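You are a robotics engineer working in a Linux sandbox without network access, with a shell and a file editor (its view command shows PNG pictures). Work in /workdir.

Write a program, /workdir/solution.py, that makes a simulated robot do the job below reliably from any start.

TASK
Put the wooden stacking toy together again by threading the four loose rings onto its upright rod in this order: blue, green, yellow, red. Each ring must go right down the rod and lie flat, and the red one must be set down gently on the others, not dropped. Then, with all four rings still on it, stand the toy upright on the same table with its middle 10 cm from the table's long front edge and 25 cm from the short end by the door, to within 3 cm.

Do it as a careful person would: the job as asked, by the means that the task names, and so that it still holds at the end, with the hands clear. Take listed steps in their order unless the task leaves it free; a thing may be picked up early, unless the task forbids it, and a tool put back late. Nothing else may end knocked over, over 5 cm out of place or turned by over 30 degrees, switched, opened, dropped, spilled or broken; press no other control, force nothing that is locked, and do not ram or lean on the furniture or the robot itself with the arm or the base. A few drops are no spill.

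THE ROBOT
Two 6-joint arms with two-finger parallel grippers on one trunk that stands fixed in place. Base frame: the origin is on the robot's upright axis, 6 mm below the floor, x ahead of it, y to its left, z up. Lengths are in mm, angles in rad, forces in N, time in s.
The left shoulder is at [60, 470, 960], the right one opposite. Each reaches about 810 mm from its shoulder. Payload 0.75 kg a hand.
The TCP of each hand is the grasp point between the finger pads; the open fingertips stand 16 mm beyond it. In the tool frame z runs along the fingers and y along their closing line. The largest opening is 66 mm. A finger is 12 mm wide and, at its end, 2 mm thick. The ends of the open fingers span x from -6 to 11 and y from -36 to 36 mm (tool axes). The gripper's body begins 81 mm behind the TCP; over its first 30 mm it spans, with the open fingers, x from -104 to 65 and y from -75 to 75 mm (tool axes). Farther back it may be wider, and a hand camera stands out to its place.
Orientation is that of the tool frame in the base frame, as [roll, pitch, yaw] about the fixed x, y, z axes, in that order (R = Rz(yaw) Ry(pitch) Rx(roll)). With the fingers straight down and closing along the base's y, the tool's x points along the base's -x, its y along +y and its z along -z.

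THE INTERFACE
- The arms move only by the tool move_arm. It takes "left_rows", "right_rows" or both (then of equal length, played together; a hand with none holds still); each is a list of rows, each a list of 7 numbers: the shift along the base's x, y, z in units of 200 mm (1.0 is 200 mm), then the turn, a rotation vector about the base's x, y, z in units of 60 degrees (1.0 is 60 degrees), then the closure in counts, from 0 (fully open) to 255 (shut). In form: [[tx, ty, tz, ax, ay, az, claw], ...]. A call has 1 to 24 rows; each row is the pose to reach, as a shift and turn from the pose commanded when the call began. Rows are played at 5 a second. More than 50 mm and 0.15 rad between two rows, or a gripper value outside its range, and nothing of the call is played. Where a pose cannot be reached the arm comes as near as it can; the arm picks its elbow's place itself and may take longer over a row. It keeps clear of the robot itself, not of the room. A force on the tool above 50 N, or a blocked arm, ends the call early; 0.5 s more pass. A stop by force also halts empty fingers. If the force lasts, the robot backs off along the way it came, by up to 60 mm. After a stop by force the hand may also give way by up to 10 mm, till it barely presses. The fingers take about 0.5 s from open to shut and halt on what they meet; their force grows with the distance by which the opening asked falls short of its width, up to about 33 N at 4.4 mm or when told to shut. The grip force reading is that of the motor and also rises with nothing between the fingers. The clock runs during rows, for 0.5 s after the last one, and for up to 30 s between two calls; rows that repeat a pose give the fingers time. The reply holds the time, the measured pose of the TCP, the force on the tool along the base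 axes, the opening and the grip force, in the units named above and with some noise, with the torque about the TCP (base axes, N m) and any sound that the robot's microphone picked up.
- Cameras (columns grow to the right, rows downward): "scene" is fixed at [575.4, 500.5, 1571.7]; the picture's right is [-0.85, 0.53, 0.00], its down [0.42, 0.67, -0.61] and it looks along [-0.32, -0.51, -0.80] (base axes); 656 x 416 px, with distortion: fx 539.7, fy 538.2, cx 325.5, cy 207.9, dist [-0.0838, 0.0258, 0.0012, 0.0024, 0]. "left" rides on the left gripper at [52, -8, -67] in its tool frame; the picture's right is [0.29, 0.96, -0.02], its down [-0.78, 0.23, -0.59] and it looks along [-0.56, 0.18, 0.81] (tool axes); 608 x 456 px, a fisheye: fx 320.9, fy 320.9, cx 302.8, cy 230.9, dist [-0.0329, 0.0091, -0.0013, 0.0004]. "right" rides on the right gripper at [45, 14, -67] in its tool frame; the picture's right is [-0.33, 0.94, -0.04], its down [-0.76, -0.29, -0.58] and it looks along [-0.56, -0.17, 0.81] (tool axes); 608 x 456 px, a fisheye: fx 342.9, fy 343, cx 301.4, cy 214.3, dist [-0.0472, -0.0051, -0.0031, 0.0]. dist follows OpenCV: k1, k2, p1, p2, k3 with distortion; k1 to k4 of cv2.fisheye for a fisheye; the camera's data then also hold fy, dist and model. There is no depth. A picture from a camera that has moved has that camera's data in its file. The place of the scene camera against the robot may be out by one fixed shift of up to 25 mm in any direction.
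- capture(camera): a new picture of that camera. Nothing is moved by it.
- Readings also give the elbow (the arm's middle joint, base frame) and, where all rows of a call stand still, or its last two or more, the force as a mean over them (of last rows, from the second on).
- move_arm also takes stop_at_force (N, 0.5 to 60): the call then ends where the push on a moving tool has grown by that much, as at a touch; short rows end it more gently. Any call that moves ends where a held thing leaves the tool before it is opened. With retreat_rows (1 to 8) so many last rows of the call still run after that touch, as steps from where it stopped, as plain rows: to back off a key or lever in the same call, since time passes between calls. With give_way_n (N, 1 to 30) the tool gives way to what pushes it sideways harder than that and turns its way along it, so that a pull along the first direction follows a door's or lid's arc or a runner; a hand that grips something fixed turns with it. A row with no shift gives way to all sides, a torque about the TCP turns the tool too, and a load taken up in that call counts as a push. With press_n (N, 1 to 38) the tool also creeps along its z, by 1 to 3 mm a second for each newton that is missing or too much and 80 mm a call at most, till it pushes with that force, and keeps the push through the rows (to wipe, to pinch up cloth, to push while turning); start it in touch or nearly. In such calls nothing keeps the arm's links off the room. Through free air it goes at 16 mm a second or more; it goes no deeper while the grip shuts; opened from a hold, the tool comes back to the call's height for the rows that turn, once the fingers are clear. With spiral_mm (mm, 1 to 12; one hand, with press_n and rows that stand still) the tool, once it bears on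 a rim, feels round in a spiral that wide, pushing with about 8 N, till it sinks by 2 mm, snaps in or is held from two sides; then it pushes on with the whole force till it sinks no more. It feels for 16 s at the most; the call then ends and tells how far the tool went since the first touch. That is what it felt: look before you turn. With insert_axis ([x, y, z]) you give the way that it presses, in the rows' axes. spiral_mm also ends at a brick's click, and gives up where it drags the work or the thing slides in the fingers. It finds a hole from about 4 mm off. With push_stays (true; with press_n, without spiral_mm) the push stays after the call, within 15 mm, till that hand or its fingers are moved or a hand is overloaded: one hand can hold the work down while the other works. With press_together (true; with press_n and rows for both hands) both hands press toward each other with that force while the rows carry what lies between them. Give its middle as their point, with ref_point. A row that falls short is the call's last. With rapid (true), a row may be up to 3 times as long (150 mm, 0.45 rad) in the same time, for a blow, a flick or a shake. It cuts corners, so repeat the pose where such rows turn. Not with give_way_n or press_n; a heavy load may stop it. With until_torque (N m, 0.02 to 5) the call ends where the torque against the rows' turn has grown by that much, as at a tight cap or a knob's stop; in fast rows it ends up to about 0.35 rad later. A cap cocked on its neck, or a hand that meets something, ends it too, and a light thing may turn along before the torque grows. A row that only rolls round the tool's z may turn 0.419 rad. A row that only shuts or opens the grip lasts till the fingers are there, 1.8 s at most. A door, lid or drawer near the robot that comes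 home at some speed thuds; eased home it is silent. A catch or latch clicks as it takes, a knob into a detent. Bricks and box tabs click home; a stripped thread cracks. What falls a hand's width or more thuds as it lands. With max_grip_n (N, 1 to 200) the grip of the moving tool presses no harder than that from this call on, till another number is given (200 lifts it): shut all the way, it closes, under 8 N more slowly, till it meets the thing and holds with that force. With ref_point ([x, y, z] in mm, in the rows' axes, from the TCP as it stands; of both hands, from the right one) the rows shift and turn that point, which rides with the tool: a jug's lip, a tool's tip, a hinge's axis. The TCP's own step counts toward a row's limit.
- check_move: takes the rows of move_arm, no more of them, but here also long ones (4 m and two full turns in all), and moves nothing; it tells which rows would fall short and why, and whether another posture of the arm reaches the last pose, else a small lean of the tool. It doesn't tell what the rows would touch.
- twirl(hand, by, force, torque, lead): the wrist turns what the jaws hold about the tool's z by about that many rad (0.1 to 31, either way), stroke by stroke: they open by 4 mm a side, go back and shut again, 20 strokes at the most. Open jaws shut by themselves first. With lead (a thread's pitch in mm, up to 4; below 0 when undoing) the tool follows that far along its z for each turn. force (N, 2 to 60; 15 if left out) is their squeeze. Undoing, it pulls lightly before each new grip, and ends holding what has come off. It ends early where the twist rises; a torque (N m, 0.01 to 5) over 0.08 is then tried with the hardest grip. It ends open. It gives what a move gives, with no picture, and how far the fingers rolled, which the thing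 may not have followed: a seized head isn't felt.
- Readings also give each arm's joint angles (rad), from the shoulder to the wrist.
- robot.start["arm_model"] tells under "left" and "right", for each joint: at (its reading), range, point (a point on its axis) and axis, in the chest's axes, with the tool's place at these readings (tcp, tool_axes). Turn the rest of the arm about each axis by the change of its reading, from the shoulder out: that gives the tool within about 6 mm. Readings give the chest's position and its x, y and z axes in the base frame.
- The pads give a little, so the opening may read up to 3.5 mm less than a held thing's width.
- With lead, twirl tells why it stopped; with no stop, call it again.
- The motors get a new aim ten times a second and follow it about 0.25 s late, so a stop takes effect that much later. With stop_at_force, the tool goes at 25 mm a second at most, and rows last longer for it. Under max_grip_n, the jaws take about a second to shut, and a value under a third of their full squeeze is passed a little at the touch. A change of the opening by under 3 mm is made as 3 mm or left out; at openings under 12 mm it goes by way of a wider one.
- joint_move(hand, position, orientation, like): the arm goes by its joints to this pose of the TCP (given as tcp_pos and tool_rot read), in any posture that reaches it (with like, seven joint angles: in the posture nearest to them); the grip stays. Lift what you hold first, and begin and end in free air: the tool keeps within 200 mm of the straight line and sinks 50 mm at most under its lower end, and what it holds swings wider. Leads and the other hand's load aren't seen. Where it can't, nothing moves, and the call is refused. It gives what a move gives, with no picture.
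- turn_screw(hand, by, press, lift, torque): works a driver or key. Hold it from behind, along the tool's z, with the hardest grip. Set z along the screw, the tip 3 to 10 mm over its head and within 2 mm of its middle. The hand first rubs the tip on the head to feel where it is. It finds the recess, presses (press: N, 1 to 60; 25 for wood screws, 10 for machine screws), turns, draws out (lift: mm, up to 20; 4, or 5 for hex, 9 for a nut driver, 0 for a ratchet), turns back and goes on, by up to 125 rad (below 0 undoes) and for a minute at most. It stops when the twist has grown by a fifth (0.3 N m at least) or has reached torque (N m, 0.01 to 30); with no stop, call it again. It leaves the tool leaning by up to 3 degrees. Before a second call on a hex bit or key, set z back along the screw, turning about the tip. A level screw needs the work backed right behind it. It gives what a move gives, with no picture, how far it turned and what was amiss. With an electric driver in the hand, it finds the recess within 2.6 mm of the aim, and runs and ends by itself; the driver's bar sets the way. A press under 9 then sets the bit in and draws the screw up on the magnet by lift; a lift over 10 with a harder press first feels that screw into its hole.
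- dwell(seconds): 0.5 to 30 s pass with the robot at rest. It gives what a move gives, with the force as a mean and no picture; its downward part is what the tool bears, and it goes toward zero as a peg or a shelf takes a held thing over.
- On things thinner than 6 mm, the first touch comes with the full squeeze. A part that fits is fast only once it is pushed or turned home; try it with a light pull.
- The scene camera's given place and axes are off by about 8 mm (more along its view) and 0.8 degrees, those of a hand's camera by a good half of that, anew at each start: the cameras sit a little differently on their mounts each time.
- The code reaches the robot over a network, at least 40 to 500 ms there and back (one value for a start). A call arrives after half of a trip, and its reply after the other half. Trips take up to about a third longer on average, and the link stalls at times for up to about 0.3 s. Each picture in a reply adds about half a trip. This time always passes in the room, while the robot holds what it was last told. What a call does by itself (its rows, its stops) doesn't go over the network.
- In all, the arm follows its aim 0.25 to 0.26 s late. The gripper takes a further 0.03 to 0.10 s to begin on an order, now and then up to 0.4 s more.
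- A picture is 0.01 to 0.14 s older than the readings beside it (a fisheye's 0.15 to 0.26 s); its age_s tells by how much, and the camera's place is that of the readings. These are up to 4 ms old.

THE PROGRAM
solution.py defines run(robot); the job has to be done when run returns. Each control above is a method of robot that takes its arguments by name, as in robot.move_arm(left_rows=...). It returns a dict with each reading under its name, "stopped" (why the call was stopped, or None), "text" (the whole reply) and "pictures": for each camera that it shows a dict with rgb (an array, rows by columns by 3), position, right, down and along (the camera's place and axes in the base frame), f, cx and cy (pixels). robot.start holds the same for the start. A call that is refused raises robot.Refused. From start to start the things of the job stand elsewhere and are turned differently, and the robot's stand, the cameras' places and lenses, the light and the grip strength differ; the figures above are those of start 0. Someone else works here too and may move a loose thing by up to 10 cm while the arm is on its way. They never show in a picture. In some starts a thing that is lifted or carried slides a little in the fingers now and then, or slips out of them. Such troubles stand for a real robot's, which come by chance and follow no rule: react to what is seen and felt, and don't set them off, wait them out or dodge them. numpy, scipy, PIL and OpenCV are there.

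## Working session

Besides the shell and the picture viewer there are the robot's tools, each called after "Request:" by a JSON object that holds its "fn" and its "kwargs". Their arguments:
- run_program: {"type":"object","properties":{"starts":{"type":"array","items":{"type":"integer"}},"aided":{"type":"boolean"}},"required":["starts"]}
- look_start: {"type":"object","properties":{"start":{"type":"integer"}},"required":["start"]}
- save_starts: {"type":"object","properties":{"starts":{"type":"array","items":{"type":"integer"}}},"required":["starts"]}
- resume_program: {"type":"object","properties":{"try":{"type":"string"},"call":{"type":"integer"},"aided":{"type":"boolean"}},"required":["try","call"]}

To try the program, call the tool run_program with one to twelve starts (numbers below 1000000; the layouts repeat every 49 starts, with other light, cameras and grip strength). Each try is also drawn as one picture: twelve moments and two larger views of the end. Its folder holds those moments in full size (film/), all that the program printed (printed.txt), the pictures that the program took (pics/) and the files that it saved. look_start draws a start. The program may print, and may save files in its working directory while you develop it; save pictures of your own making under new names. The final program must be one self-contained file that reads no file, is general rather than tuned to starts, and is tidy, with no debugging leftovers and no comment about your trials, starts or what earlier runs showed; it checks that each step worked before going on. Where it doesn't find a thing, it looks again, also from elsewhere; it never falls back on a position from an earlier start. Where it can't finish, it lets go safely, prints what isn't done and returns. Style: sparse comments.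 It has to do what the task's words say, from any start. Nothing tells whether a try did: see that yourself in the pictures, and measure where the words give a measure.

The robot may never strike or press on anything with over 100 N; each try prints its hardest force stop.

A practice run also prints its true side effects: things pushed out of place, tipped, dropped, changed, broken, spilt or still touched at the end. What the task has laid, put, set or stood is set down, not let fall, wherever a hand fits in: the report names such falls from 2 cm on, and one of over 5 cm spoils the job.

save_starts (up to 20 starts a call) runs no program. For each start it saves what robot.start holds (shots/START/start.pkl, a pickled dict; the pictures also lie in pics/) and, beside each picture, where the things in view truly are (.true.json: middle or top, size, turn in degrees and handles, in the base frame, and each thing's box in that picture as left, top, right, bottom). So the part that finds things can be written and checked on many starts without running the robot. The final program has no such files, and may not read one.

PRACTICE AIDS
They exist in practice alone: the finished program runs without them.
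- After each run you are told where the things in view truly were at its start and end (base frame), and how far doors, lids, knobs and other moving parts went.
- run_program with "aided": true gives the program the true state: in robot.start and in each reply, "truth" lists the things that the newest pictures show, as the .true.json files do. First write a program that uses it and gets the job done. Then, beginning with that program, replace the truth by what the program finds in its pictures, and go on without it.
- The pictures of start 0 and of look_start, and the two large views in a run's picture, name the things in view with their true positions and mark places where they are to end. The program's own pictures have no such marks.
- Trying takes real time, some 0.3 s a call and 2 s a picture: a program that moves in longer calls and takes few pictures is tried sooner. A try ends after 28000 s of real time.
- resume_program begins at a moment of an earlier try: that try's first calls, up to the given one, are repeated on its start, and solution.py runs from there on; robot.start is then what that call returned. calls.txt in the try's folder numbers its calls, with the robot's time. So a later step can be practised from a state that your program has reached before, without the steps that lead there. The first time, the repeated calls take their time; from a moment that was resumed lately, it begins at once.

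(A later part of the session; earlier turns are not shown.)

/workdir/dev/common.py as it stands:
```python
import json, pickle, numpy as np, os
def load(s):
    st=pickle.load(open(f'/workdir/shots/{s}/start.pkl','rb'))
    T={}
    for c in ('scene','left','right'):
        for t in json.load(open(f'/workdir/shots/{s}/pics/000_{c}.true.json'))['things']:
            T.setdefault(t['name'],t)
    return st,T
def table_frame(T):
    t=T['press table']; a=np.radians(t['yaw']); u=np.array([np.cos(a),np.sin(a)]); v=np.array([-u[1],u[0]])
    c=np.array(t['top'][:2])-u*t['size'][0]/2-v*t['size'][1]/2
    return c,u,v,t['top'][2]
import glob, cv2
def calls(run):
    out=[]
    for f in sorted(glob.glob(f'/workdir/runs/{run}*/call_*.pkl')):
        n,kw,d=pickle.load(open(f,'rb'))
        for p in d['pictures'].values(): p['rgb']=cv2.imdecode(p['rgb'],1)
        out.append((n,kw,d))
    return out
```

```bash
cd /workdir/dev && sed -n 1,330p p5_job.py
```

```text
class Grip:
    """How a thing sits in the fingers: its foot and axes in the tool frame, and the opening to come in with.

    The rod and the red ring fit between the fingers. The wider rings are taken by their wall, one finger in the hole.
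    """

    def __init__(self, world, name, tilt, side):
        self.name, self.tilt, self.side = name, tilt, side
        size, thick = world.scale[0], THICK * world.scale[2]
        if name == "toy":
            self.width, self.opening = 2 * ROD * size, 50.0
            tip = [16 * tilt - 1, 0, ROD_TOP * world.scale[2] - 28]
        elif name == "red":
            self.width, self.opening = 2 * world.radius(name), OPEN
            tip = [8 * tilt - 0.5, 0, 3.5]
        else:
            hole = HOLE * size - 3
            self.width = world.radius(name) - hole
            self.opening = self.width + 13
            tip = [13 * tilt - 1, -side * (hole + self.width / 2), 0.46 * thick]
        R = pointing(0.0, tilt)
        self.foot, self.axes = TIP - (tip + 5 * np.sin(tilt) * UP) @ R, R.T
        self.meant = self.foot, self.axes
        depth = 28 if name == "toy" else thick - tip[2]
        self.entry = np.array([-tip[0], 0, depth + 6]) @ R
        self.taken_from = world.where(name)
        self.unseen = 0

    def pose(self, foot, azimuth):
        R = levelled(pointing(azimuth, 0.0), self.axes[:, 2])
        return foot - R @ self.foot, R

    @property
    def tip_height(self):
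        """Of the fingertips above the thing's foot."""
        return (TIP - self.foot) @ self.axes[:, 2] - 5 * abs(self.axes[0, 2])


class Job:
    EASY_TILT, THREADING_TILT, UTMOST_TILT = np.radians([12, 27, 45])
    HOVER = 38.0
    SIDE_LOOKS = ((0, 80, 25), (-25, 95, 35), (-60, 110, 70), (0, 120, 60), (-70, 50, 90), (20, 80, 100))
    FREE_STRIP, CLUTTER = 228.0, 95.0  # depth of the table's clear front part; height of what stands behind it
    FREE_AIR = 300.0  # depth of the clear space above that

    def __init__(self, robot):
        self.robot = robot
        self.arms = [Arm(robot, side) for side in ("left", "right")]
        self.world = World(self.arms)
        self.parked = set()
        self.blocked = []  # places and azimuths at which the fingers did not get down

    # Planning

    def nearest_arm(self, place):
        return min(self.arms, key=lambda arm: apart(arm.shoulder, place))

    def clearance(self, points, but):
        gaps = [np.maximum(points[..., 0] - DECK_FRONT, points[..., 2] - DECK_TOP), points[..., 2] - self.world.height(0) + 8]
        for foot, radius, height in self.world.solids(but):
            gaps.append(np.maximum(apart(points, foot) - radius, points[..., 2] - foot[2] - height) - 8 * (height > 110))
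        return np.min(gaps)

    def approach(self, arm, grip, foot):
        """The best azimuth for holding a thing at this place, as (cost, azimuth)."""
        hull, options = arm.hull(grip.opening), []
        on_rod = foot[2] > self.world.height(BASE_TOP)
        for swing in np.radians(np.arange(-100, 101, 20)):
            azimuth = bearing(foot - arm.shoulder) + swing
            p, R = grip.pose(foot, azimuth)
            points = np.vstack([arm.within_reach(p + lift * UP, R) + hull @ R.T for lift in (0, 100)])
            gap = self.clearance(points, "toy" if on_rod else grip.name)
            low = points[points[:, 2] < self.world.height(self.CLUTTER)]
            beyond = np.max(self.world.depth(low) - self.FREE_STRIP, initial=0)
            failures = sum(apart(at, foot) < 30 and abs(tried - azimuth) < 0.2 for at, tried in self.blocked)
            if gap > 0:
                options.append((10 * abs(swing) + 2 * max(11 - gap, 0) + 0.3 * beyond + 3 * failures ** 2, azimuth))
        for cost, azimuth in sorted(options):
            p, R = grip.pose(foot, azimuth)
            if arm.reaches(p, R) and arm.reaches(p + self.HOVER * UP, R):
                return cost, azimuth
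        return np.inf, None

    def plan(self, arm, name, target, most_tilt):
        """The best grip for taking a thing from where it is to the target, or None."""
        best, least = None, np.inf
        for tilt in np.arange(0, most_tilt + 0.01, np.radians(3)):
            for side in (0,) if name in ("red", "toy") else (1, -1):
                grip = Grip(self.world, name, tilt, side)
                cost = 60 * abs(tilt - self.EASY_TILT)
                if cost < least:
                    cost += sum(self.approach(arm, grip, place)[0] for place in (self.world.where(name), target))
                    outward = -heading(bearing(target - arm.shoulder) + side * np.pi / 2) @ self.world.sides[1]
                    cost += 2 + 2 * outward
                if cost < least:
                    best, least = grip, cost
        return best

    def room(self, colour, spots):
        """The gap that would be left around a ring at these places."""
        world = self.world
        gaps = [apart(spots, foot) - radius for foot, radius, _ in world.solids(but=colour)]
        return np.min(gaps + [self.FREE_STRIP + 10 - world.depth(spots)], 0) - world.radius(colour)

    def free_spots(self, colour, cost):
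        """Places on the table with room for a ring and the fingers, the cheapest first."""
        spots = self.world.on_table(list(itertools.product(range(70, 421, 15), range(70, 191, 15))))
        gap = self.room(colour, spots)
        costs = cost(spots) + 2 * np.maximum(45 - gap, 0)
        return [spots[i] for i in costs.argsort() if gap[i] > 12]

    # Moving

    def load(self, arm):
        """Points on the underside of what the hand holds, in the tool frame."""
        if not arm.grip:
            return np.empty((0, 3))
        return arm.grip.foot + (self.world.radius(arm.grip.name) - RIM / 2) * around(12) @ arm.grip.axes.T

    def way_is_clear(self, arm, p, R):
        """Whether the straight way to a pose passes everything, over the table's front part."""
        start, axes = arm.pose
        points = np.vstack([arm.hull(arm.width), self.load(arm)])
        swept = np.linspace(start + points @ axes.T, p + points @ R.T, 12)
        low = swept[swept[..., 2] < self.world.height(self.CLUTTER)]
        return self.clearance(swept, None) > 6 and (self.world.depth(low) < self.FREE_STRIP).all()

    def cruise(self, arm, p, R):
        """The pose above p in which the hand and its load pass over the rod."""
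        lowest = (np.vstack([arm.hull(OPEN), self.load(arm)]) @ R[2]).min()
        return arm.within_reach(at_height(p, max(p[2], self.world.height(ROD_TOP) + 22 - lowest)), R), R

    def travel(self, arm, p, R):
        """Go to a pose by way of a safe height, with the other arm out of the way."""
        for other in self.arms:
            if other is not arm:
                self.park(other)
        self.parked.discard(arm)
        self.fly(arm, p, R)

    def fly(self, arm, p, R):
        for at, axes in (self.cruise(arm, *arm.pose), self.cruise(arm, p, R), (p, R)):
            if np.linalg.norm(at - arm.pose[0]) > 6 or np.linalg.norm(rotvec_of(axes @ arm.pose[1].T)) > 0.05:
                arm.go(at, axes, 22.0 if arm.grip else 36.0)

    def park(self, arm):
        if arm not in self.parked:
            place = arm.shoulder * [1, 0.9, 1] + [190, 0, 130]
            self.fly(arm, place, pointing(bearing(place - arm.shoulder), 0.0))
            self.parked.add(arm)

    # Looking

    def viewpoint(self, arm, target, swing, height, least_tilt=0.0):
        """A pose that shows the target clear of the fingers, with the camera that high above the table."""
        for tilt, share in itertools.product(np.arange(least_tilt, 0.9, 0.1), (1.0, 0.6, 0.3)):
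            R = pointing(bearing(target - arm.shoulder) + swing * share, tilt)
            ray = R @ arm.camera_axes @ [0, -0.3, 1]
            p = target + ray * (self.world.height(0) + height - target[2]) / ray[2] - R @ arm.camera_at
            if self.world.depth(p + arm.hull(OPEN) @ R.T).max() < self.FREE_AIR and arm.reaches(p, R):
                return p, R
        raise Trouble("no place to look from is in reach")

    def look(self, arm):
        return self.world.observe(arm.capture())

    def glance(self, colours):
        """Rough places of loose rings from the scene camera."""
        for arm in self.arms:
            self.park(arm)
        view = View(self.robot.capture(camera="scene")["pictures"]["scene"])
        grid = disc(np.array([430.0, 0.0, self.world.height(0)]), 620, 4.0)
        grid = grid[(grid[:, 0] > 170) & (grid[:, 0] < 750) & (self.world.depth(grid) < self.FREE_STRIP + 20)]
        for colour in colours:
            place, score = self.world.seek_ring(view, colour, grid, 5.0)
            if score > 0.25:
                self.world.things[colour] = Thing(colour, place)

    def survey(self, arm, target):
        """Look at a place from several sides, which also tells the arm's errors."""
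        views = []
        for swing, height, tilt in ((0.0, 400, 0.0), (1.2, 380, 0.0), (0.6, 330, 0.3), (-0.3, 330, 0.25), (-1.0, 350, 0.0)):
            self.travel(arm, *self.viewpoint(arm, target, swing * np.sign(arm.shoulder[1]), height, tilt))
            views.append(arm.capture())
        arm.find_fingers(views)
        for view, doubt in zip(views + views[:2], (30, 12, 8, 5, 4, 2, 2)):
            self.world.observe(view, doubt)
        if self.world.corner is not None:
            self.world.find_corner()

    def calibrate(self, arm, target):
        for shift in (0, 1, -1):
            self.survey(arm, target + [-20 * abs(shift), 60 * shift, 0])
            if arm.calibrated:
                return
        raise Trouble(f"the {arm.side} camera does not show the fingers")

    def confirm(self, arm, name, looks=4):
        """Look at a thing from several sides until two pictures agree on its place."""
        for swing, height in ((0.0, 290), (0.8, 300), (-0.7, 300), (1.4, 350))[:looks]:
            target = self.world.where(name) + 50 * UP * (name == "toy")
            self.travel(arm, *self.viewpoint(arm, target, swing * np.sign(arm.shoulder[1]), height, 0.1))
            seen = self.look(arm)
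            on_rod = name != self.world.top_ring or self.world.times_seen("toy")
            if name in seen and self.world.times_seen(name) > 1 and on_rod:
                return True
        return False

    def find_toy(self, arm, near):
        world = self.world
        views = world.views[-5:]
        for shift in (120, -120, 220, 0):
            world.things["toy"] = Thing("toy", world.seek_toy(views, near, 320)[0])
            if self.confirm(arm, "toy"):
                return
            self.survey(arm, near + [-0.5 * shift, shift, 0])
            views = world.views[-5:]
        raise Trouble("the toy was not found")

    def find_ring(self, colour):
        """Look for a loose ring where it was, then over the whole table."""
        for attempt in range(3):
            if attempt or colour not in self.world.things:
                self.glance([colour])
            if colour in self.world.things:
                place = self.world.where(colour)
                arm = self.nearest_arm(place)
                if not arm.calibrated:
                    self.calibrate(arm, place)
                if self.confirm(arm, colour, 2 + attempt):
                    return
        raise Lost(f"the {colour} ring was not found")

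    def explore(self):
        world = self.world
        for _ in range(3):
            if len(world.things) < len(ORDER):
                self.glance(ORDER)
        places = [world.where(colour) for colour in ORDER if colour in world.things]
        near = places[0] if places else np.array([400.0, 50.0, world.height(0)])
        for colour in ORDER:
            world.things.setdefault(colour, Thing(colour, near))
        arm = self.nearest_arm(near + [0, 80, 0])
        self.calibrate(arm, near)
        self.find_toy(arm, near)
        for shift in (0, 100, -60):
            if world.find_corner():
                return
            self.survey(arm, world.where("toy") - [0, shift, 0])
        raise Lost("the table's edges were not seen")

    # Handling

    def take(self, arm, grip):
        """Grip a thing, after a last look from just above it, and lift it if it is a ring."""
        world, name = self.world, grip.name
        sign = world.top_ring if name == "toy" else name
        planned = world.where(name)
        azimuth = self.approach(arm, grip, planned)[1]
        p, R = grip.pose(planned, azimuth)
        entry = R @ grip.entry
        self.travel(arm, arm.within_reach(p + entry + 24 * UP, R), R)
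        arm.open_to(grip.opening)
        for shift in (0, 10, -10):
            arm.go(p + entry + 14 * UP + shift * R[:, 1], R, 5.0)
            if sign in self.look(arm):
                break
        else:
            raise Unseen(f"the {title(name)} is not under the hand")
        if apart(world.where(name), planned) > 12:
            raise Trouble(f"the {title(name)} has moved")
        p = grip.pose(world.where(name), azimuth)[0]
        arm.settle(p + entry, R, 4.0)
        arm.go(p, R, 4.0, free=False)
        if np.linalg.norm(arm.pose[0] - p) > 4:
            arm.go(p, R, 3.0, free=False)
        if arm.pose[0][2] - p[2] > 4:
            self.blocked.append((planned, azimuth))
            raise Trouble(f"the fingers did not get down around the {title(name)}")
        arm.open_to(0)
        if not -7 < arm.width - grip.width < 7:
            raise Trouble(f"the fingers missed the {title(name)}")
        arm.grip, grip.width = grip, arm.width
        if name != "toy":
            del world.things[name]
            arm.go(p + self.HOVER * UP, R, 8.0)

    def check_hold(self, arm):
        if arm.width < arm.grip.width / 2:
            raise Trouble(f"the {title(arm.grip.name)} slipped out")

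    def withdraw(self, arm):
        arm.grip = None
        p, R = arm.pose
        arm.go(arm.within_reach(p + 45 * UP, R), R, 8.0, free=False)
        arm.claw = 0.0

    def set_down(self, arm, spot):
        """Lay the held ring on the table, with the hand tilted as it was when it took the ring."""
        grip, level = arm.grip, copy.copy(arm.grip)
        level.foot, level.axes = grip.meant
        azimuth = self.approach(arm, level, spot)[1]
        if azimuth is None:
            return False
        p, R = level.pose(spot, azimuth)
        if not self.way_is_clear(arm, p + self.HOVER * UP, R):
            self.travel(arm, p + self.HOVER * UP, R)
        arm.go(p + self.HOVER * UP, R, 15.0)
        self.look(arm)
        self.check_hold(arm)
        if self.room(grip.name, spot) < 3 and apart(spot, grip.taken_from) > 1:
            return False
        droop = max(spot[2] - p[2] - (self.load(arm) @ R[2]).min(), 0)
        arm.go(p + (droop + 8) * UP, R, 6.0)
        for press in (1, 3, 5):
            arm.go(p + (0.6 * droop - press) * UP, R, 3.0, free=False)
            arm.open_to(grip.width + 12)
            arm.go(p + 17 * UP, R, 6.0, free=False)
            if not self.world.hangs(arm.capture(), grip):
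                break
        self.world.things[grip.name] = Thing(grip.name, spot)
        self.withdraw(arm)
        return True

    def bring_nearer(self, colour, threader):
        """Move a ring to where the threading arm gets at it."""
        world = self.world
        place = world.where(colour)
        for arm in sorted(self.arms, key=lambda arm: apart(arm.shoulder, place)):
            def cost(spots):
```

```bash
cd /workdir/dev && sed -n '331,$p' p5_job.py; cat trace.py; cat ed.py
```

```text
                stretch = [np.maximum(apart(spots, a.shoulder) - easy, 0) for a, easy in ((threader, 580), (arm, 620))]
                return (stretch[0] ** 2 + stretch[1] ** 2) / 50 + 0.1 * apart(spots, place) + 99 * (apart(spots, place) < 30)

            for spot in self.free_spots(colour, cost)[:12:3]:
                grip = self.plan(arm, colour, spot, self.UTMOST_TILT)
                if grip and not arm.calibrated:
                    return self.calibrate(arm, (place + spot) / 2)
                if grip:
                    self.take(arm, grip)
                    if not self.set_down(arm, spot):
                        raise Trouble(f"there is no room for the {colour} ring")
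                    return
        raise Unseen(f"no hand gets at the {colour} ring")

    def over_rod(self, lift):
        return at_height(self.world.where("toy"), self.world.height(ROD_TOP) + lift)

    def aim_at_rod(self, arm):
        """Bring the held ring just above the rod, seeing the rod from beside it and the toy from above."""
        world, grip = self.world, arm.grip
        sign = world.top_ring or "toy"
        for back, aside, lift in self.SIDE_LOOKS * 2:
            azimuth = self.approach(arm, grip, self.over_rod(-10))[1]
            if azimuth is None:
                raise Trouble("the rod is out of reach")
            side = grip.side or np.sign(arm.shoulder[1])
            offset = back * heading(azimuth) + aside * side * heading(azimuth + np.pi / 2)
            p, R = grip.pose(self.over_rod(lift) + offset, azimuth)
            self.travel(arm, arm.within_reach(p, R), R)
            seen = self.look(arm)
            self.check_ring(arm)
            if sign in seen and world.times_seen(sign) > 1:
                arm.go(*grip.pose(self.over_rod(22), azimuth), 18.0)
                arm.go(*grip.pose(self.over_rod(9), azimuth), 5.0)
                if self.lined_up(arm, 8):
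                    arm.settle(*grip.pose(self.over_rod(3), azimuth))
                    return azimuth
        raise Trouble("the rod was not seen")

    def lined_up(self, arm, within):
        """Look whether the held ring's hole is over the rod."""
        view = arm.capture()
        seen = self.world.observe(view)
        self.check_ring(arm)
        p, R = arm.pose
        return (arm.grip.name in seen and (self.world.top_ring in seen or self.world.toy_shows(view))
                and apart(p + R @ arm.grip.foot, self.world.where("toy")) < within)

    def check_ring(self, arm):
        self.check_hold(arm)
        grip = arm.grip
        if grip.unseen > 2 or angle_between(grip.axes[:, 2], grip.meant[1][:, 2]) > 0.35:
            raise Trouble(f"the {grip.name} ring hangs askew")

    def thread(self, arm):
        world, grip = self.world, arm.grip
        azimuth = self.aim_at_rod(arm)
        seat = at_height(world.where("toy"), world.height(BASE_TOP + THICK * world.stacked))
        p, R = grip.pose(self.over_rod(-np.clip(grip.tip_height - 1, 7, 11) if grip.side else -12), azimuth)
        arm.go(p, R, 3.0, free=False)
        if arm.pose[0][2] - p[2] > 4.5 or not self.lined_up(arm, 6):
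            raise Trouble(f"the {grip.name} ring did not go onto the rod")
        if not grip.side:
            arm.go(*grip.pose(seat + 6 * UP, azimuth), 4.0, free=False)
            self.look(arm)
            p = at_height(p, seat[2] - (R @ grip.foot)[2])
            arm.go(p - 2.5 * UP, R, 1.2, free=False)
            if arm.pose[0][2] - p[2] > 3:
                raise Trouble(f"the {grip.name} ring sticks on the rod")
        arm.open_to(grip.width + 7 if grip.side else OPEN)
        if grip.side and world.hangs(arm.capture(), grip):
            arm.open_to(0)
            if arm.width > grip.width / 2:
                raise Trouble(f"the {grip.name} ring stuck to the finger")
        world.stacked += 1
        world.things[grip.name] = Thing(grip.name, seat, world.level(grip.name))
        world.things["toy"] = Thing("toy", seat)
        self.withdraw(arm)
        if not self.confirm(arm, grip.name):
            world.stacked -= 1
            world.things[grip.name] = Thing(grip.name, seat)
            raise Unseen(f"the {grip.name} ring does not lie on the toy")

    def stack(self, colour):
        world = self.world
        if not world.times_seen(colour):
            self.find_ring(colour)
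        arm = self.nearest_arm(world.where("toy"))
        if not arm.calibrated:
            return self.calibrate(arm, world.where("toy"))
        grip = self.plan(arm, colour, self.over_rod(-10), self.THREADING_TILT)
        if not grip:
            return self.bring_nearer(colour, arm)
        self.take(arm, grip)
        self.thread(arm)
        return True

    def move_toy(self):
        world = self.world
        goal, place = world.on_table(GOAL), world.where("toy")
        if apart(goal, place) < 8:
            return True
        arms = sorted(self.arms, key=lambda arm: apart(arm.shoulder, (place + goal) / 2) + 60 * (not arm.calibrated))
        for share, arm in itertools.product((1.0, 0.75, 0.5), arms):
            target = at_height(place + (goal - place) * share, world.height(0))
            grip = self.plan(arm, "toy", target, self.UTMOST_TILT)
            if grip:
                break
        else:
            raise Unseen("no hand gets at the toy")
        if not arm.calibrated:
            return self.calibrate(arm, place)
        self.take(arm, grip)
        p, R = arm.pose
        arm.go(p + 15 * UP, R, 3.0, free=False)
        p, R = grip.pose(target, self.approach(arm, grip, target)[1])
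        arm.go(p + 15 * UP, R, 10.0, free=False)
        self.check_hold(arm)
        arm.go(p + 5 * UP, R, 3.0, free=False)
        arm.go(p - 4 * UP, R, 1.5, free=False)
        self.expect_toy(target)
        arm.open_to(grip.opening)
        self.withdraw(arm)
        if not self.confirm(arm, world.top_ring):
            raise Unseen("the toy does not stand where it was set down")
        return False

    def expect_toy(self, place):
        for name in {"toy", self.world.top_ring} - {None}:
            self.world.things[name] = Thing(name, place, self.world.level(name))

    def let_go(self):
        """Set down whatever is held and lift the hands."""
        for arm in set(self.arms) - self.parked:
            grip, (p, R) = arm.grip, arm.pose
            if grip and grip.name == "toy":
                arm.go(at_height(p, self.world.height(0) - (R @ grip.foot)[2] - 3), R, 2.0, free=False)
                self.expect_toy(p + R @ grip.foot)
            elif grip and arm.width > grip.width / 2:
                arm.go(*self.cruise(arm, p, R), 8.0, free=False)
                spots = [at_height(grip.taken_from, self.world.height(0))]
                spots += self.free_spots(grip.name, lambda spots: np.abs(apart(spots, arm.shoulder) - 480))
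                if not any(self.set_down(arm, spot) for spot in spots):
                    grip.foot, grip.axes = grip.meant
                    self.set_down(arm, spots[0])
                continue
            arm.open_to(max(arm.width + 12, 30))
            self.withdraw(arm)

    def persist(self, step, name):
        """Repeat a step until it is done, clearing up and looking afresh after each trouble."""
        lost = False
        for _ in range(10):
            try:
                if lost:
                    self.find_again(name)
                lost = False
                if step():
                    return
            except Trouble as trouble:
                print(f"Trying again: {trouble}.")
                lost = isinstance(trouble, Unseen) or any(arm.grip for arm in self.arms)
                self.let_go()
        raise Lost(f"too many tries with the {title(name)}")

    def find_again(self, name):
        if name != "toy":
            return self.find_ring(name)
        if not self.confirm(self.nearest_arm(self.world.where("toy")), self.world.top_ring):
            raise Unseen("the toy was not seen")

    def work(self):
        self.explore()
        for colour in ORDER:
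            self.persist(lambda: self.stack(colour), colour)
        self.world.find_corner()
        self.persist(self.move_toy, "toy")


def run(robot):
    job = Job(robot)
    try:
        job.work()
        print("Done: all four rings are on the toy, and it stands at its place.")
    except (Trouble, Lost) as trouble:
        left = [f"thread the {colour} ring" for colour in ORDER[job.world.stacked:]] + ["stand the toy at its place"]
        print(f"Stopped: {trouble}. Not done: {', '.join(left)}.")
    for arm in job.arms:
        job.park(arm)


import pickle as _pk, traceback as _tb
np.set_printoptions(precision=1, suppress=True, linewidth=220)
_LOG = open('log.txt', 'w')
class _S: rec = None; job = None; truth = {}; t = 0; depth = 0
def _log(*a): print(f'[{_S.rec.n - 1:3d} {_S.t:5.0f}]' + ' ' * _S.depth, *a, file=_LOG, flush=True)
class _Rec:
    def __init__(s, robot):
        s._r = robot; s.start = robot.start; s.Refused = robot.Refused; s.n = 0
        s._save('start', {}, robot.start)
    def _save(s, name, kw, r):
        d = {k: v for k, v in r.items() if k != 'pictures'}
        d['pictures'] = {}
        for c, p in (r.get('pictures') or {}).items():
            q = dict(p); q['rgb'] = cv2.imencode('.png', np.asarray(p['rgb']))[1]; d['pictures'][c] = q
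        if d['pictures']: _S.truth = {t['name'].replace('stacking rings', 'toy').replace(' ring', ''): t for t in r.get('truth') or []}
        _S.t = r.get('time', _S.t)
        _pk.dump((name, kw, d), open(f'call_{s.n:03d}.pkl', 'wb')); s.n += 1
    def __getattr__(s, name):
        f = getattr(s._r, name)
        def g(**kw):
            r = f(**kw); s._save(name, kw, r)
            x = [l for l in r['text'].split('\n') if not l.startswith(('left_', 'right_', 'chest', 'time', 'left joints', 'right joints', 'taken', 'truth', 'stops so far'))]
            if x or r.get('stopped'): _log('!!', name, r.get('stopped'), x)
            return r
        return g
def _fmt(a):
    if isinstance(a, Arm): return a.side
    if isinstance(a, Grip): return f'Grip({a.name} tilt {np.degrees(a.tilt):.0f} side {a.side} w {a.width:.1f})'
    return '' if callable(a) else str(a)
def _wrap(cls, name, after=None):
    f = getattr(cls, name)
    def g(self, *a, **k):
        if not after: _log(name, *map(_fmt, a))
        _S.depth += 1
        try: r = f(self, *a, **k)
        except Exception as e:
            if not getattr(e, 'logged', 0): _log('EXC', repr(e)); e.logged = 1
            raise
        finally: _S.depth -= 1
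        if after: after(self, r, *a, **k)
        return r
    setattr(cls, name, g)
for _n in 'glance survey confirm find_toy find_ring take set_down bring_nearer aim_at_rod thread stack move_toy let_go withdraw right_ring'.split():
    if hasattr(Job, _n): _wrap(Job, _n)
def _go(a, r, p, R, step=35, free=True):
    if step < 10 or np.linalg.norm(a.pose[0] - p) > 5: _log('go', a.side[0], p, 'err', a.pose[0] - p, np.degrees(rotvec_of(a.pose[1] @ R.T)), 'w', a.width)
_wrap(Arm, 'go', _go)
_wrap(Arm, 'open_to', lambda a, r, w: _log('open_to', round(w, 1), '->', a.width))
_wrap(Arm, 'find_fingers', lambda a, r, v: _log('fingers', a.calibrated, a.camera_at, a.camera_at - a.told_mount[0]))
def _record(W, r, view, S):
    o = []
    for n, m in S.items():
        if m:
            e = W.where(n)[:2] - _S.truth[n]['centre'][:2] if n in _S.truth and n in r else ''
            o.append(f"{n[0]}{'!' if n not in r else '*' if W.times_seen(n) == 1 else ''}{m.seen:.2f}/{m.matched:.2f}{e}")
    _log('see', view.arm.side[0], ' '.join(o), W.shape * [1, 100, 100])
_wrap(World, 'record', _record)
def _held(W, m, view, g):
    t = _S.truth.get(g.name); p, R = view.tool; c = p + R @ (g.foot + g.axes[:, 2] * THICK / 2 * W.scale[2])
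    _log('held', g.name, m and f'{m.seen:.2f}/{m.matched:.2f}', 'shift', g.foot - g.meant[0], 'turn', np.degrees(np.cross(g.meant[1][:, 2], g.axes[:, 2])), f'tip {g.tip_height:.1f} w {view.width}',
         *(('err', c - t['centre'], 'tilt', t['tilt'], round(np.degrees(angle_between(R @ g.axes[:, 2], UP)), 1)) if t else ()),
         *(('to rod', np.array(t['centre']) - [*_S.truth['toy']['centre'][:2], _S.truth['toy']['foot_top_z'][1] + 10.5]) if t and 'toy' in _S.truth and 'foot_top_z' in _S.truth['toy'] else ()))
_wrap(World, 'sight_held', _held)
def _corner(W, r):
    sc, b = W.dbg if hasattr(W, 'dbg') else ((), 0)
    if W.corner is None: return _log('corner none')
    _log('corner', r, W.corner, round(np.degrees(bearing(W.sides[0]))), 'goal', W.on_table(GOAL), [f'{s[b].max():.2f}/{np.delete(s, np.s_[max(s[b].argmax() - 5, 0):s[b].argmax() + 6], 1).max():.2f}' for s in sc])
_wrap(World, 'find_corner', _corner)
_wrap(World, 'toy_shows', lambda W, r, v: _log('toy_shows', r, '%d %.2f' % getattr(W, 'dbg2', (0, 0))))
_wrap(World, 'hangs', lambda W, r, v, g: _log('hangs', r, v.truth.get(g.name, {}).get('centre')))
_observe = World.observe
def _obs(W, view, *a, **k):
    A = view.arm
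    _pk.dump(dict(shape=W.shape, stacked=W.stacked, things={n: (t.xy, t.level) for n, t in W.things.items()}, side=A.side, errors=A.errors, at=A.camera_at,
                  grip=A.grip and vars(A.grip), q=view.q, width=view.width), open(f'snap_{view.n:03d}.pkl', 'wb'))
    _S.truth = view.truth
    return _observe(W, view, *a, **k)
World.observe = _obs
_wrap(Arm, 'capture', lambda a, v: (setattr(v, 'n', _S.rec.n - 1), setattr(v, 'truth', _S.truth)))
_wrap(Job, '__init__', lambda j, r, robot: setattr(_S, 'job', j))
_run = run
def run(robot):
    _S.rec = _Rec(robot)
    try: _run(_S.rec)
    except Exception: _log(_tb.format_exc()); print(_tb.format_exc()[-400:])
    W = _S.job.world
    _log('END', {n: W.where(n) for n in W.things}, [np.degrees(a.errors) for a in W.arms], 'cpu', round(time.process_time()))
def sub(f,*pairs):
    s=open('/workdir/dev/'+f).read()
    for a,b in zip(pairs[::2],pairs[1::2]):
        assert s.count(a)==1,(s.count(a),a)
        s=s.replace(a,b)
    open('/workdir/dev/'+f,'w').write(s)
def method(f,name,new,indent='    '):
    import re
    s=open('/workdir/dev/'+f).read()
    m=re.search(r'^'+indent+'def '+name+r'\(.*?(?=^'+indent+r'def |^'+indent+r'@|^'+indent+r'# |^\S|\Z)',s,re.S|re.M); assert m,name
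    tail=m.group(0)[len(m.group(0).rstrip('\n')):]
    s=s[:m.start()]+(new.strip('\n')+tail if new else '')+s[m.end():]
    open('/workdir/dev/'+f,'w').write(s)
```

```bash
cd /workdir; ls runs | tail -30; sed -n 1,140p runs/021_start700727/log.txt | cut -c1-200
```

```text
017_start31
018_start31
019_start18
019_start22
019_start31
019_start33
020_start31
020_start34
020_start36
020_start37
020_start38
020_start39
020_start40
020_start41
020_start42
020_start43
020_start44
020_start45
021_start1001
021_start2013
021_start3027
021_start4040
021_start46
021_start47
021_start48
021_start50505
021_start60616
021_start700727
021_start800838
021_start900949
[  0     0] glance ('blue', 'green', 'yellow', 'red')
[  5     8] survey left [434.  36. 745.]
[ 15    25]  fingers True [ 48.2 -14.2 -64.1] [-2.2  0.9  1.8]
[ 15    25]  see l b*0.92/0.95[-3.2 -9. ] g*1.00/0.86[ -8.6 -11.8] y!1.00/0.59 r*1.00/0.86[ -4.3 -15.5] [733.9  99.1   0. ]
[ 15    25]  see l b1.00/0.88[-2.7 -5.7] g1.00/0.88[-6.4 -8.7] y!1.00/0.58 r1.00/0.88[ -2.1 -10.3] [722.9 100.6   0. ]
[ 15    25]  see l b1.00/0.98[-7.4 -0.2] g0.78/0.98[-9.  -1.5] y!0.34/0.77 r1.00/0.91[-7.3 -1.6] [731.5 100.5   0. ]
[ 15    25]  see l b1.00/0.95[-8.2 -1. ] g0.88/0.88[-9.1 -1.4] y!1.00/0.67 r1.00/0.84[-8.9 -1. ] [730.7 100.3   0.1]
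[ 15    25]  see l b1.00/0.97[-9.6 -0.8] g0.97/0.84[-10.7  -0.8] y*0.47/0.80[-11.6   0.3] r1.00/0.84[-11.1  -0.9] [733.3  99.8   0.1]
[ 15    25]  see l b1.00/0.94[-9.1  0.1] g0.95/0.89[-10.2   0.3] y1.00/0.59[-11.1   1.7] r1.00/0.84[-10.7   0.2] [732.5  99.7   0.1]
[ 15    25]  see l b1.00/0.91[-9.3  0.3] g0.95/0.92[-10.5   0.5] y1.00/0.61[-11.6   2.1] r1.00/0.86[-11.1   0.4] [732.6  99.6   0.1]
[ 15    25] find_toy left [434.  36. 745.]
[ 15    25]  confirm left toy
[ 17    32]   see l b0.89/0.93[-9.6 -0.8] g0.86/0.93[-10.6  -0.4] y1.00/0.66[-11.6   1.5] r1.00/0.75[-11.5  -0.4] t*1.00/0.89[-8.9 -1.9] [730.5  99.6  -0.3]
[ 19    36]   see l b0.55/0.94[-9.9 -1.7] r1.00/0.94[-11.5  -1.3] t1.00/0.82[-9.2 -2.4] [729.5  99.7  -0.4]
[ 19    36] corner True [254.3 145.3 729.5] -48 goal [495.9  26.5 729.5] []
[ 19    36] stack blue
[ 19    36]  take left Grip(blue tilt 12 side 1 w 41.5)
[ 22    44]   open_to 54.5 -> 54.9
[ 23    45]   go l [392.3  30.8 788.4] err [ 0.6 -0.3  0.2] [ 0.  -0.1 -0. ] w 54.9
[ 24    45]   see l b0.88/0.89[-10.2  -1.3] g0.84/0.89[-11.   -1.5] y0.88/0.68[-11.7  -0.6] r0.27/0.94[-11.4  -1.2] [730.7  99.9  -0.5]
[ 25    48]   go l [391.9  31.2 775.7] err [-0.3  0.5 -0.4] [-0.1  0.1  0.1] w 54.9
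[ 26    50]   go l [393.1  29.9 758.4] err [ 1.4 -0.7  1.3] [-0.4 -0.1  0.2] w 54.9
[ 27    52]   open_to 0 -> 38.6
[ 28    54]   go l [393.1  29.9 796.4] err [2.6 0.3 2.5] [-0.2 -0.2  0.5] w 38.6
[ 28    54]  thread left
[ 28    54]   aim_at_rod left
[ 31    59]    held blue 0.66/0.90 shift [ 0.5 -0.7  1.6] turn [-0.2  0.4  0.1] tip 11.4 w 38.6 err [-9.9 -0.5 -0.2] tilt 0 0.7 to rod [-26.    1.   20.5]
[ 31    59]    see l y0.42/0.85[-11.6  -0.7] [730.8 100.   -0.5]
[ 33    62]    held blue 0.66/0.93 shift [ 0.4 -0.8  1.8] turn [-0.3  0.4  0.1] tip 11.5 w 38.6 err [-10.8  -1.1  -0.8] tilt 0 0.5 to rod [-32.   31.   32.5]
[ 33    62]    see l y0.27/0.94[-11.6  -0.7] [730.8 100.   -0.5]
[ 35    64]    held blue 0.66/0.90 shift [ 0.6 -0.8  1.6] turn [-0.1  0.7  0. ] tip 11.3 w 38.6 err [-10.9  -1.   -0.4] tilt 0 0.5 to rod [-44.   67.   68.5]
[ 35    64]    see l  [730.8 100.   -0.5]
[ 37    67]    held blue 0.66/0.95 shift [ 0.5 -0.8  1.7] turn [-0.   0.5  0. ] tip 11.3 w 38.6 err [-10.1  -0.3  -0.5] tilt 0 0.3 to rod [ 4.  27.  60.5]
[ 37    67]    see l  [730.8 100.   -0.5]
[ 39    70]    held blue 0.66/0.93 shift [ 0.7 -0.9  1.5] turn [ 0.1  0.7 -0. ] tip 11.1 w 38.6 err [-10.1  -0.7   0.3] tilt 0 0.5 to rod [-95.   32.   88.5]
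[ 39    70]    see l y0.84/0.65[-11.6  -0.8] [730.8 100.   -0.5]
[ 41    74]    held blue 0.66/0.93 shift [ 0.5 -0.8  1.6] turn [ 0.1  0.6 -0. ] tip 11.2 w 38.6 err [-10.1  -0.9  -0.7] tilt 0 0.1 to rod [-12.  -14.  100.5]
[ 41    74]    see l g0.36/0.96[-11.   -1.7] [730.8 100.   -0.5]
[ 43    77]    held blue 0.66/0.95 shift [ 0.4 -0.7  1.7] turn [-0.3  0.3  0.1] tip 11.5 w 38.6 err [-10.5  -0.7  -0.7] tilt 1 0.8 to rod [-24.    0.   26.5]
[ 43    77]    see l y0.38/0.75[-11.5  -0.8] [730.8 100.   -0.5]
[ 45    79]    held blue 0.66/0.95 shift [ 0.4 -0.8  1.8] turn [-0.2  0.4  0. ] tip 11.5 w 38.6 err [-10.9  -1.3  -0. ] tilt 0 0.2 to rod [-31.   30.   33.5]
[ 45    79]    see l  [730.8 100.   -0.5]
[ 47    82]    held blue 0.66/0.90 shift [ 0.6 -0.8  1.6] turn [ 0.   0.4 -0. ] tip 11.3 w 38.6 err [-10.3  -0.9  -0.2] tilt 1 0.6 to rod [-44.   66.   69.5]
[ 47    82]    see l  [730.8 100.   -0.5]
[ 49    85]    held blue 0.67/0.93 shift [ 0.5 -0.6  1.9] turn [-0.1  0.2  0. ] tip 11.6 w 38.6 err [-9.9 -0.7 -1.2] tilt 1 0.5 to rod [ 5.  28.  60.5]
[ 49    85]    see l g0.27/1.00[-10.9  -1.7] [730.8 100.   -0.5]
[ 51    88]    held blue 0.66/0.90 shift [ 0.7 -0.9  1.4] turn [ 0.2  0.7 -0. ] tip 11.0 w 38.6 err [-10.5  -1.4   0.4] tilt 0 0.5 to rod [-95.   33.   88.5]
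[ 51    88]    see l y0.81/0.63[-11.5  -0.7] [730.8 100.   -0.5]
[ 53    92]    held blue 0.66/0.95 shift [ 0.5 -0.8  1.6] turn [ 0.1  0.5 -0. ] tip 11.2 w 38.6 err [-9.7 -0.7 -1.2] tilt 1 0.2 to rod [-13.  -14.   99.5]
[ 53    92]    see l g0.38/0.96[-10.9  -1.6] [730.8 100.   -0.5]
[ 53    92]    EXC Trouble('the rod was not seen')
[ 53    92] let_go
[ 54    94]  go l [396.7 173.3 989.7] err [-0.1  0.1  0. ] [-0.1  0.  -0. ] w 38.6
[ 54    94]  set_down left [416.1  50.3 730.8]
[ 56    98]   held blue 0.64/0.93 shift [ 0.1 -0.8  1.6] turn [-0.1  0.2  0. ] tip 11.2 w 38.6 err [-10.8  -0.7  -0.7] tilt 1 0.3 to rod [ -14.  -159.   -94.5]
[ 56    98]   see l g0.36/0.83[-11.   -1.6] y1.00/0.69[-11.4  -0.7] [731.  100.   -0.5]
[ 57   102]   go l [393.4  29.5 768.2] err [ 0.3 -1.  -0. ] [-0.  -0.1  0. ] w 38.6
[ 58   104]   go l [393.4  29.5 758.5] err [-0.3 -0.3  1.8] [-0.1 -0.3  0.1] w 38.6
[ 59   105]   open_to 50.6 -> 50.4
[ 60   107]   go l [393.4  29.5 775.5] err [-0.1 -2.   4.4] [-0.4 -0.2 -0.2] w 50.4
[ 61   107]   hangs False [426.0, 51.0, 741.0]
[ 61   107]   withdraw left
[ 62   110]    go l [393.3  27.3 825.3] err [ 0.6 -1.3  2.7] [0. 0. 0.] w 50.4
[ 62   110] find_ring blue
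[ 62   110]  confirm left blue 2
[ 65   114]   see l b*1.00/0.97[-10.3  -1.9] g0.89/0.93[-11.   -1.5] y1.00/0.67[-11.5  -0.5] r1.00/0.89[-11.5  -1.1] t*1.00/0.88[-9.9 -1. ] [730.9 100.   -0.6]
[ 67   118]   see l b1.00/0.98[-10.3  -2. ] g0.70/0.98[-10.9  -1.6] r1.00/0.92[-11.4  -1.1] t0.58/0.90[-9.7 -0.8] [731.  100.   -0.7]
[ 67   118] stack blue
[ 67   118]  take left Grip(blue tilt 12 side 1 w 41.6)
[ 70   125]   open_to 54.6 -> 54.6
[ 71   127]   go l [391.8  29.5 790. ] err [ 0.8 -0.5  0.7] [-0.2 -0.3  0.1] w 54.6
[ 72   127]   see l b0.91/0.91[-10.5  -2. ] g0.81/0.88[-11.   -1.6] y0.98/0.71[-11.5  -0.8] r0.27/0.88[-11.5  -1.2] [731.6 100.   -0.7]
[ 73   130]   go l [391.5  29.5 776.6] err [ 1.1 -1.   1.2] [-0.2 -0.3  0.1] w 54.6
[ 74   132]   go l [392.7  28.2 759.3] err [ 0.6 -0.7  0.4] [-0.2  0.1 -0.1] w 54.6
[ 75   134]   open_to 0 -> 38.9
[ 76   136]   go l [392.7  28.2 797.3] err [2.6 0.5 2.1] [-0.2 -0.1  0.4] w 38.9
[ 76   136]  thread left
[ 76   136]   aim_at_rod left
[ 79   141]    held blue 0.66/0.86 shift [ 0.7 -0.9  0.3] turn [ 0.2  0.1 -0. ] tip 9.9 w 38.9 err [-10.9  -0.8   0.5] tilt 0 0.4 to rod [45.  65.  23.5]
[ 79   141]    see l g0.84/0.84[-10.9  -1.6] r0.36/0.87[-11.6  -1. ] t0.74/0.75[-10.3  -1. ] [731.8 100.   -0.8]
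[ 81   146]    go l [414.8 182.5 899.1] err [-0.5 -0.3  0.2] [ 0.1  0.  -0.1] w 38.9
[ 82   146]    held blue 0.67/0.88 shift [ 0.5 -0.7  0.4] turn [ 0.  -0.4 -0. ] tip 10.1 w 38.9 err [-10.6  -1.3  -0.4] tilt 1 0.6 to rod [0.  0.  9.5]
[ 82   146]    see l g0.39/0.92[-10.9  -1.5] [731.8 100.   -0.8]
[ 82   146]    toy_shows True 0 0.00
[ 83   149]    go l [414.7 182.3 893.2] err [-0.9  0.2 -0.2] [-0.2  0.  -0. ] w 38.9
[ 84   151]   go l [414.7 182.3 881.1] err [0.5 0.4 0.1] [-0.1 -0.   0.3] w 38.9
[ 85   151]   held blue 0.64/0.98 shift [ 0.5 -0.7  0.3] turn [-0.  -0.3  0. ] tip 10.1 w 38.9 err [-10.5  -0.8   0.5] tilt 0 0.1 to rod [ 1.   1.  -9.5]
[ 85   151]   see l g0.27/1.00[-10.9  -1.5] [731.8 100.   -0.8]
[ 85   151]   toy_shows True 0 0.00
[ 86   154]    !! move_arm None ['heard: thud']
[ 86   154]   open_to 45.9 -> 45.9
[ 87   154]   hangs False [441.0, 211.0, 754.0]
[ 87   154]   withdraw left
[ 88   157]    go l [415.9 183.7 926. ] err [-0.6  1.  -1.2] [ 0.1  0.1 -0.2] w 45.9
[ 88   157]   confirm left blue
[ 90   159]    see l b*0.88/0.95[-10.2  -1.6] r1.00/0.70[-11.6  -1. ] t*1.00/0.97[-10.4  -1.3] [731.7 100.   -0.7]
[ 92   163]    see l b0.86/0.98[-10.2  -1.6] g1.00/0.94[-11.   -1.7] y1.00/0.58[-11.4  -0.5] t1.00/0.89[-10.2  -1.6] [731.6  99.9  -0.8]
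[ 92   163] stack green
[ 92   163]  take left Grip(green tilt 21 side 1 w 35.2)
[ 95   170]   open_to 48.2 -> 47.9
[ 96   172]   go l [456.7 -44.  790.9] err [ 0.1  1.  -1.3] [ 0.2  0.2 -0.1] w 47.9
[ 97   172]   see l g0.92/0.83[-10.7  -1.5] y0.88/0.61[-11.   -0.3] r0.38/0.92[-11.3  -1. ] [731.6 100.   -0.8]
[ 98   175]   go l [457.  -43.9 776.9] err [ 0.4  0.2 -0.3] [-0.1  0.2  0.2] w 47.9
[ 99   177]   go l [459.5 -46.7 759.7] err [0.9 0.3 0.7] [0.  0.1 0.1] w 47.9
[100   178]   open_to 0 -> 33.3
[101   181]   go l [459.5 -46.7 797.7] err [1.9 1.  2.6] [0.  0.  0.4] w 33.3
[101   181]  thread left
[101   181]   aim_at_rod left
[104   187]    held green 0.64/0.95 shift [-0.  -1.1  0.4] turn [ 0.   0.5 -0. ] tip 9.9 w 33.0 err [-10.6  -0.8   0.5] tilt 0 0.4 to rod [46.  63.  21.5]
[104   187]    see l b0.31/0.90[-10.1  -1.3] y0.50/0.90[-11.   -0.3] r1.00/0.77[-11.3  -0.8] t0.92/0.85[-10.2  -1.3] [731.5 100.   -0.8]
[106   192]    go l [415.6 186.  899.2] err [-0.4 -0.9  2.3] [-0.2 -0.2 -0.1] w 33.0
[107   192]    held green 0.66/0.88 shift [-0.  -1.   0.4] turn [ 0.3  0.5 -0.1] tip 9.8 w 33.0 err [-11.4  -1.3   0.5] tilt 1 0.5 to rod [ 1.  -1.  10.5]
[107   192]    see l b0.34/0.86[-10.1  -1.3] t0.28/0.80[-10.2  -1.3] [731.5 100.   -0.8]
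[108   194]    go l [415.5 185.7 893.2] err [-0.2  0.4  1.1] [-0.  -0.2  0. ] w 33.0
[109   197]   go l [415.5 185.7 881.4] err [0.3 0.1 0.8] [-0.1 -0.2 -0.1] w 33.0
[110   197]   held green 0.64/0.93 shift [-0.2 -0.9  0.5] turn [ 0.1  0.1 -0. ] tip 9.9 w 33.0 err [-10.4  -0.9   0.6] tilt 1 0.5 to rod [ 0.   0.  -9.5]
[110   197]   see l b0.34/0.91[-10.1  -1.3] [731.6 100.   -0.8]
[111   199]   open_to 40.3 -> 40.0
[112   199]   hangs False [443.0, 209.0, 775.0]
[112   199]   withdraw left
[113   202]    go l [415.2 185.9 926.6] err [-1.4  0.6 -2.6] [ 0.2  0.1 -0.3] w 40.0
[113   202]   confirm left green
[115   204]    see l g*0.88/0.88[-10.7  -0.7] r1.00/0.75[-11.   -0.6] t*1.00/0.86[-10.5  -1.2] [731.6 100.1  -0.8]
[117   208]    see l g0.86/0.89[-11.   -0.8] r0.39/0.96[-10.8  -0.2] t1.00/0.94[-10.5  -1.1] [731.5 100.1  -0.8]
[117   208] stack yellow
[117   208]  bring_nearer yellow left
[117   208]   survey right [500.6 -23.8 731.5]
[128   228]    fingers True [ 48.8  13.5 -66.7] [-3.  -5.6  2. ]
[128   228]    see r y0.92/0.85[ 0.6 10. ] r1.00/0.92[-3.4  8.7] [731.6 100.1  -0.8]
[128   228]    see r g0.58/0.89[-6.6  5.3] y0.83/0.94[-0.6  8.8] r1.00/0.97[-4.2  7.7] t0.28/0.90[-6.4  5.1] [731.9 100.1  -0.8]
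[128   228]    see r g0.88/0.84[-6.   5.9] y1.00/0.88[0.6 9.8] r1.00/0.91[-3.4  8.7] t1.00/0.97[-6.1  5.8] [731.9 100.1  -0.8]
[128   228]    see r g0.30/0.84[-6.2  5.7] y1.00/0.91[0.3 9.5] r1.00/0.92[-3.6  8.5] [732.  100.1  -0.8]
[128   228]    see r g0.86/0.73[-7.2  4.3] y1.00/0.97[-2.3  7.9] r1.00/0.97[-5.3  6.8] t1.00/0.89[-7.3  4.3] [731.7 100.   -0.7]
[128   228]    see r y0.92/0.88[-2.3  7.9] r1.00/0.94[-5.3  6.8] [731.7 100.   -0.7]
[128   228]    see r g0.58/0.89[-7.2  4.3] y0.83/0.96[-2.3  7.9] r1.00/0.95[-5.3  6.8] t0.31/0.91[-7.3  4.2] [731.7 100.   -0.7]
[128   228]    corner True [257.3 146.9 731.7] -47 goal [501.   32.3 731.7] []
[128   228] stack yellow
[128   228]  bring_nearer yellow left
[128   228]   take right Grip(yellow tilt 18 side -1 w 29.4)
[131   240]    open_to 42.4 -> 42.0
```

```bash
cd /workdir/dev; cat show.py; cat lib.py; cat score.py
```

```text
# show.py run:i,i run:i ... draws every fit tried in these snapshots
from lib import *
ims=[]; fits=[]
_fit=View.fit
def fit(v,outline,foot,axes,scale,*a,**k):
    m=_fit(v,outline,foot,axes,scale,*a,**k); P=m.foot+outline((v.p-m.foot)@m.axes/scale)[0]*scale@m.axes.T
    fits.append((m,v.pixels(P[v.shows(P)]),v.pixels(m.foot+m.local*scale@m.axes.T),a[1] or 'toy')); return m
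View.fit=fit
for a in sys.argv[1:]:
    run,I=a.split(':')
    for i in I.split(','):
        W,v=snap(run,int(i)); fits.clear(); seen=W.observe(v); v.marks={}; im=draw(W,v)
        for m,P,G,n in fits:
            for Q,c in ((P,(0,0,255)),(G,(0,170,0) if m.usable else (0,200,255))):
                for u in Q: cv2.circle(im,tuple(np.round(u*2+.5).astype(int).tolist()),3,c,-1)
        print(v.i,seen,[f'{n[0]}{m.seen:.2f}/{m.matched:.2f}' for m,_,_,n in fits]); ims.append(im)
mont(ims,'z.png',*((2,900) if len(ims)<=4 else (3,640) if len(ims)<=9 else (4,490)))
from common import *
from mont import mont
import sys
exec(''.join(open('/workdir/dev/'+f).read() for f in ('p1_base.py','p3_view.py','p2_arm.py','p4_world.py')))
np.set_printoptions(precision=2,suppress=True,linewidth=220)
class Replay:
    def __init__(s,C): s.C=C; s.start=C[0][2]; s.i=0
    def capture(s,camera): return s.C[s.i][2]
def views_of(run):
    C=calls(run); rb=Replay(C); arms=[Arm(rb,'left'),Arm(rb,'right')]; V=[]
    for i,(n,kw,d) in enumerate(C):
        if 'left_tcp_pos' in d:
            for a in arms: a.read(d)
        elif n=='capture' and kw['camera']!='scene':
            rb.i=i; v=arms[kw['camera']=='right'].capture(); v.i=i; v.truth={t['name']:t for t in d.get('truth',[])}; V.append(v)
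    return C,arms,V
def draw(W,v,extra=()):
    im=cv2.resize(v.rgb[...,::-1].astype(np.uint8),None,fx=2,fy=2,interpolation=cv2.INTER_CUBIC).copy()
    cs,_=cv2.findContours(v.clear.copy(),cv2.RETR_LIST,cv2.CHAIN_APPROX_SIMPLE); cv2.drawContours(im,[c*2 for c in cs],-1,(255,0,255),1)
    for t,m in v.marks.items():
        for u in v.pixels(W.foot(t)+m.local*W.scale): cv2.circle(im,tuple(np.round(u*2+.5).astype(int).tolist()),2,(0,0,0) if t.name!='toy' else (255,0,0),-1)
    for P in extra:
        for u in v.pixels(P): cv2.circle(im,tuple(np.round(u*2+.5).astype(int).tolist()),2,(0,0,255),-1)
    cv2.putText(im,str(getattr(v,'i','')),(8,40),0,1.3,(0,255,0),3)
    return im
exec(open('/workdir/dev/p5_job.py').read())
def getcall(run,i):
    n,kw,d=pickle.load(open(f'/workdir/runs/{run}/call_{i:03d}.pkl','rb'))
    for p in d['pictures'].values(): p['rgb']=cv2.imdecode(p['rgb'],1)
    return d
def snaps(run): return sorted(int(f[-7:-4]) for f in glob.glob(f'/workdir/runs/{run}/snap_*.pkl'))
_st={}
def snap(run,i):
    if run not in _st:
        class Rb: start=getcall(run,0)
        _st.clear(); _st[run]=[Arm(Rb,'left'),Arm(Rb,'right')]
    arms=_st[run]; s=pickle.load(open(f'/workdir/runs/{run}/snap_{i:03d}.pkl','rb')); d=getcall(run,i)
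    W=World(arms); W.shape=s['shape']; W.stacked=s['stacked']; W.things={n:Thing(n,*t) for n,t in s['things'].items()}
    A=arms[s['side']=='right']; A.errors[:]=s['errors']; A.camera_at=s['at']; A.grip=None
    if s['grip']: A.grip=Grip.__new__(Grip); A.grip.__dict__.update({'unseen':0,**s['grip']})
    v=View(d['pictures'][A.side]); v.arm,v.q,v.width,v.i=A,s['q'],s['width'],f'{run[9:]}:{i}'; A.place(v)
    v.truth={t['name'].replace('stacking rings','toy').replace(' ring',''):t for t in d.get('truth') or []}
    return W,v
# score.py NNN : goal error from the last true places (aided runs)
from common import *
import sys,re
np.set_printoptions(precision=0,suppress=True)
for d in sorted(glob.glob(f'/workdir/runs/{sys.argv[1]}_start*'),key=lambda d:int(d.split('start')[-1])):
    s=int(d.split('start')[-1]); T=dict(load(s%49)[1])
    for f in sorted(glob.glob(d+'/call_*.pkl')):
        n,kw,r=pickle.load(open(f,'rb'))
        if r['pictures']: T.update({t['name']:t for t in r.get('truth') or []})
    c,u,v,z=table_frame(T); p=np.array(T['stacking rings']['centre'][:2])-c; k=25*T['press table']['size'][0]/1545
    print(s,np.array([p@u+k-250,p@v+k-100]),end='; ')
print()
```

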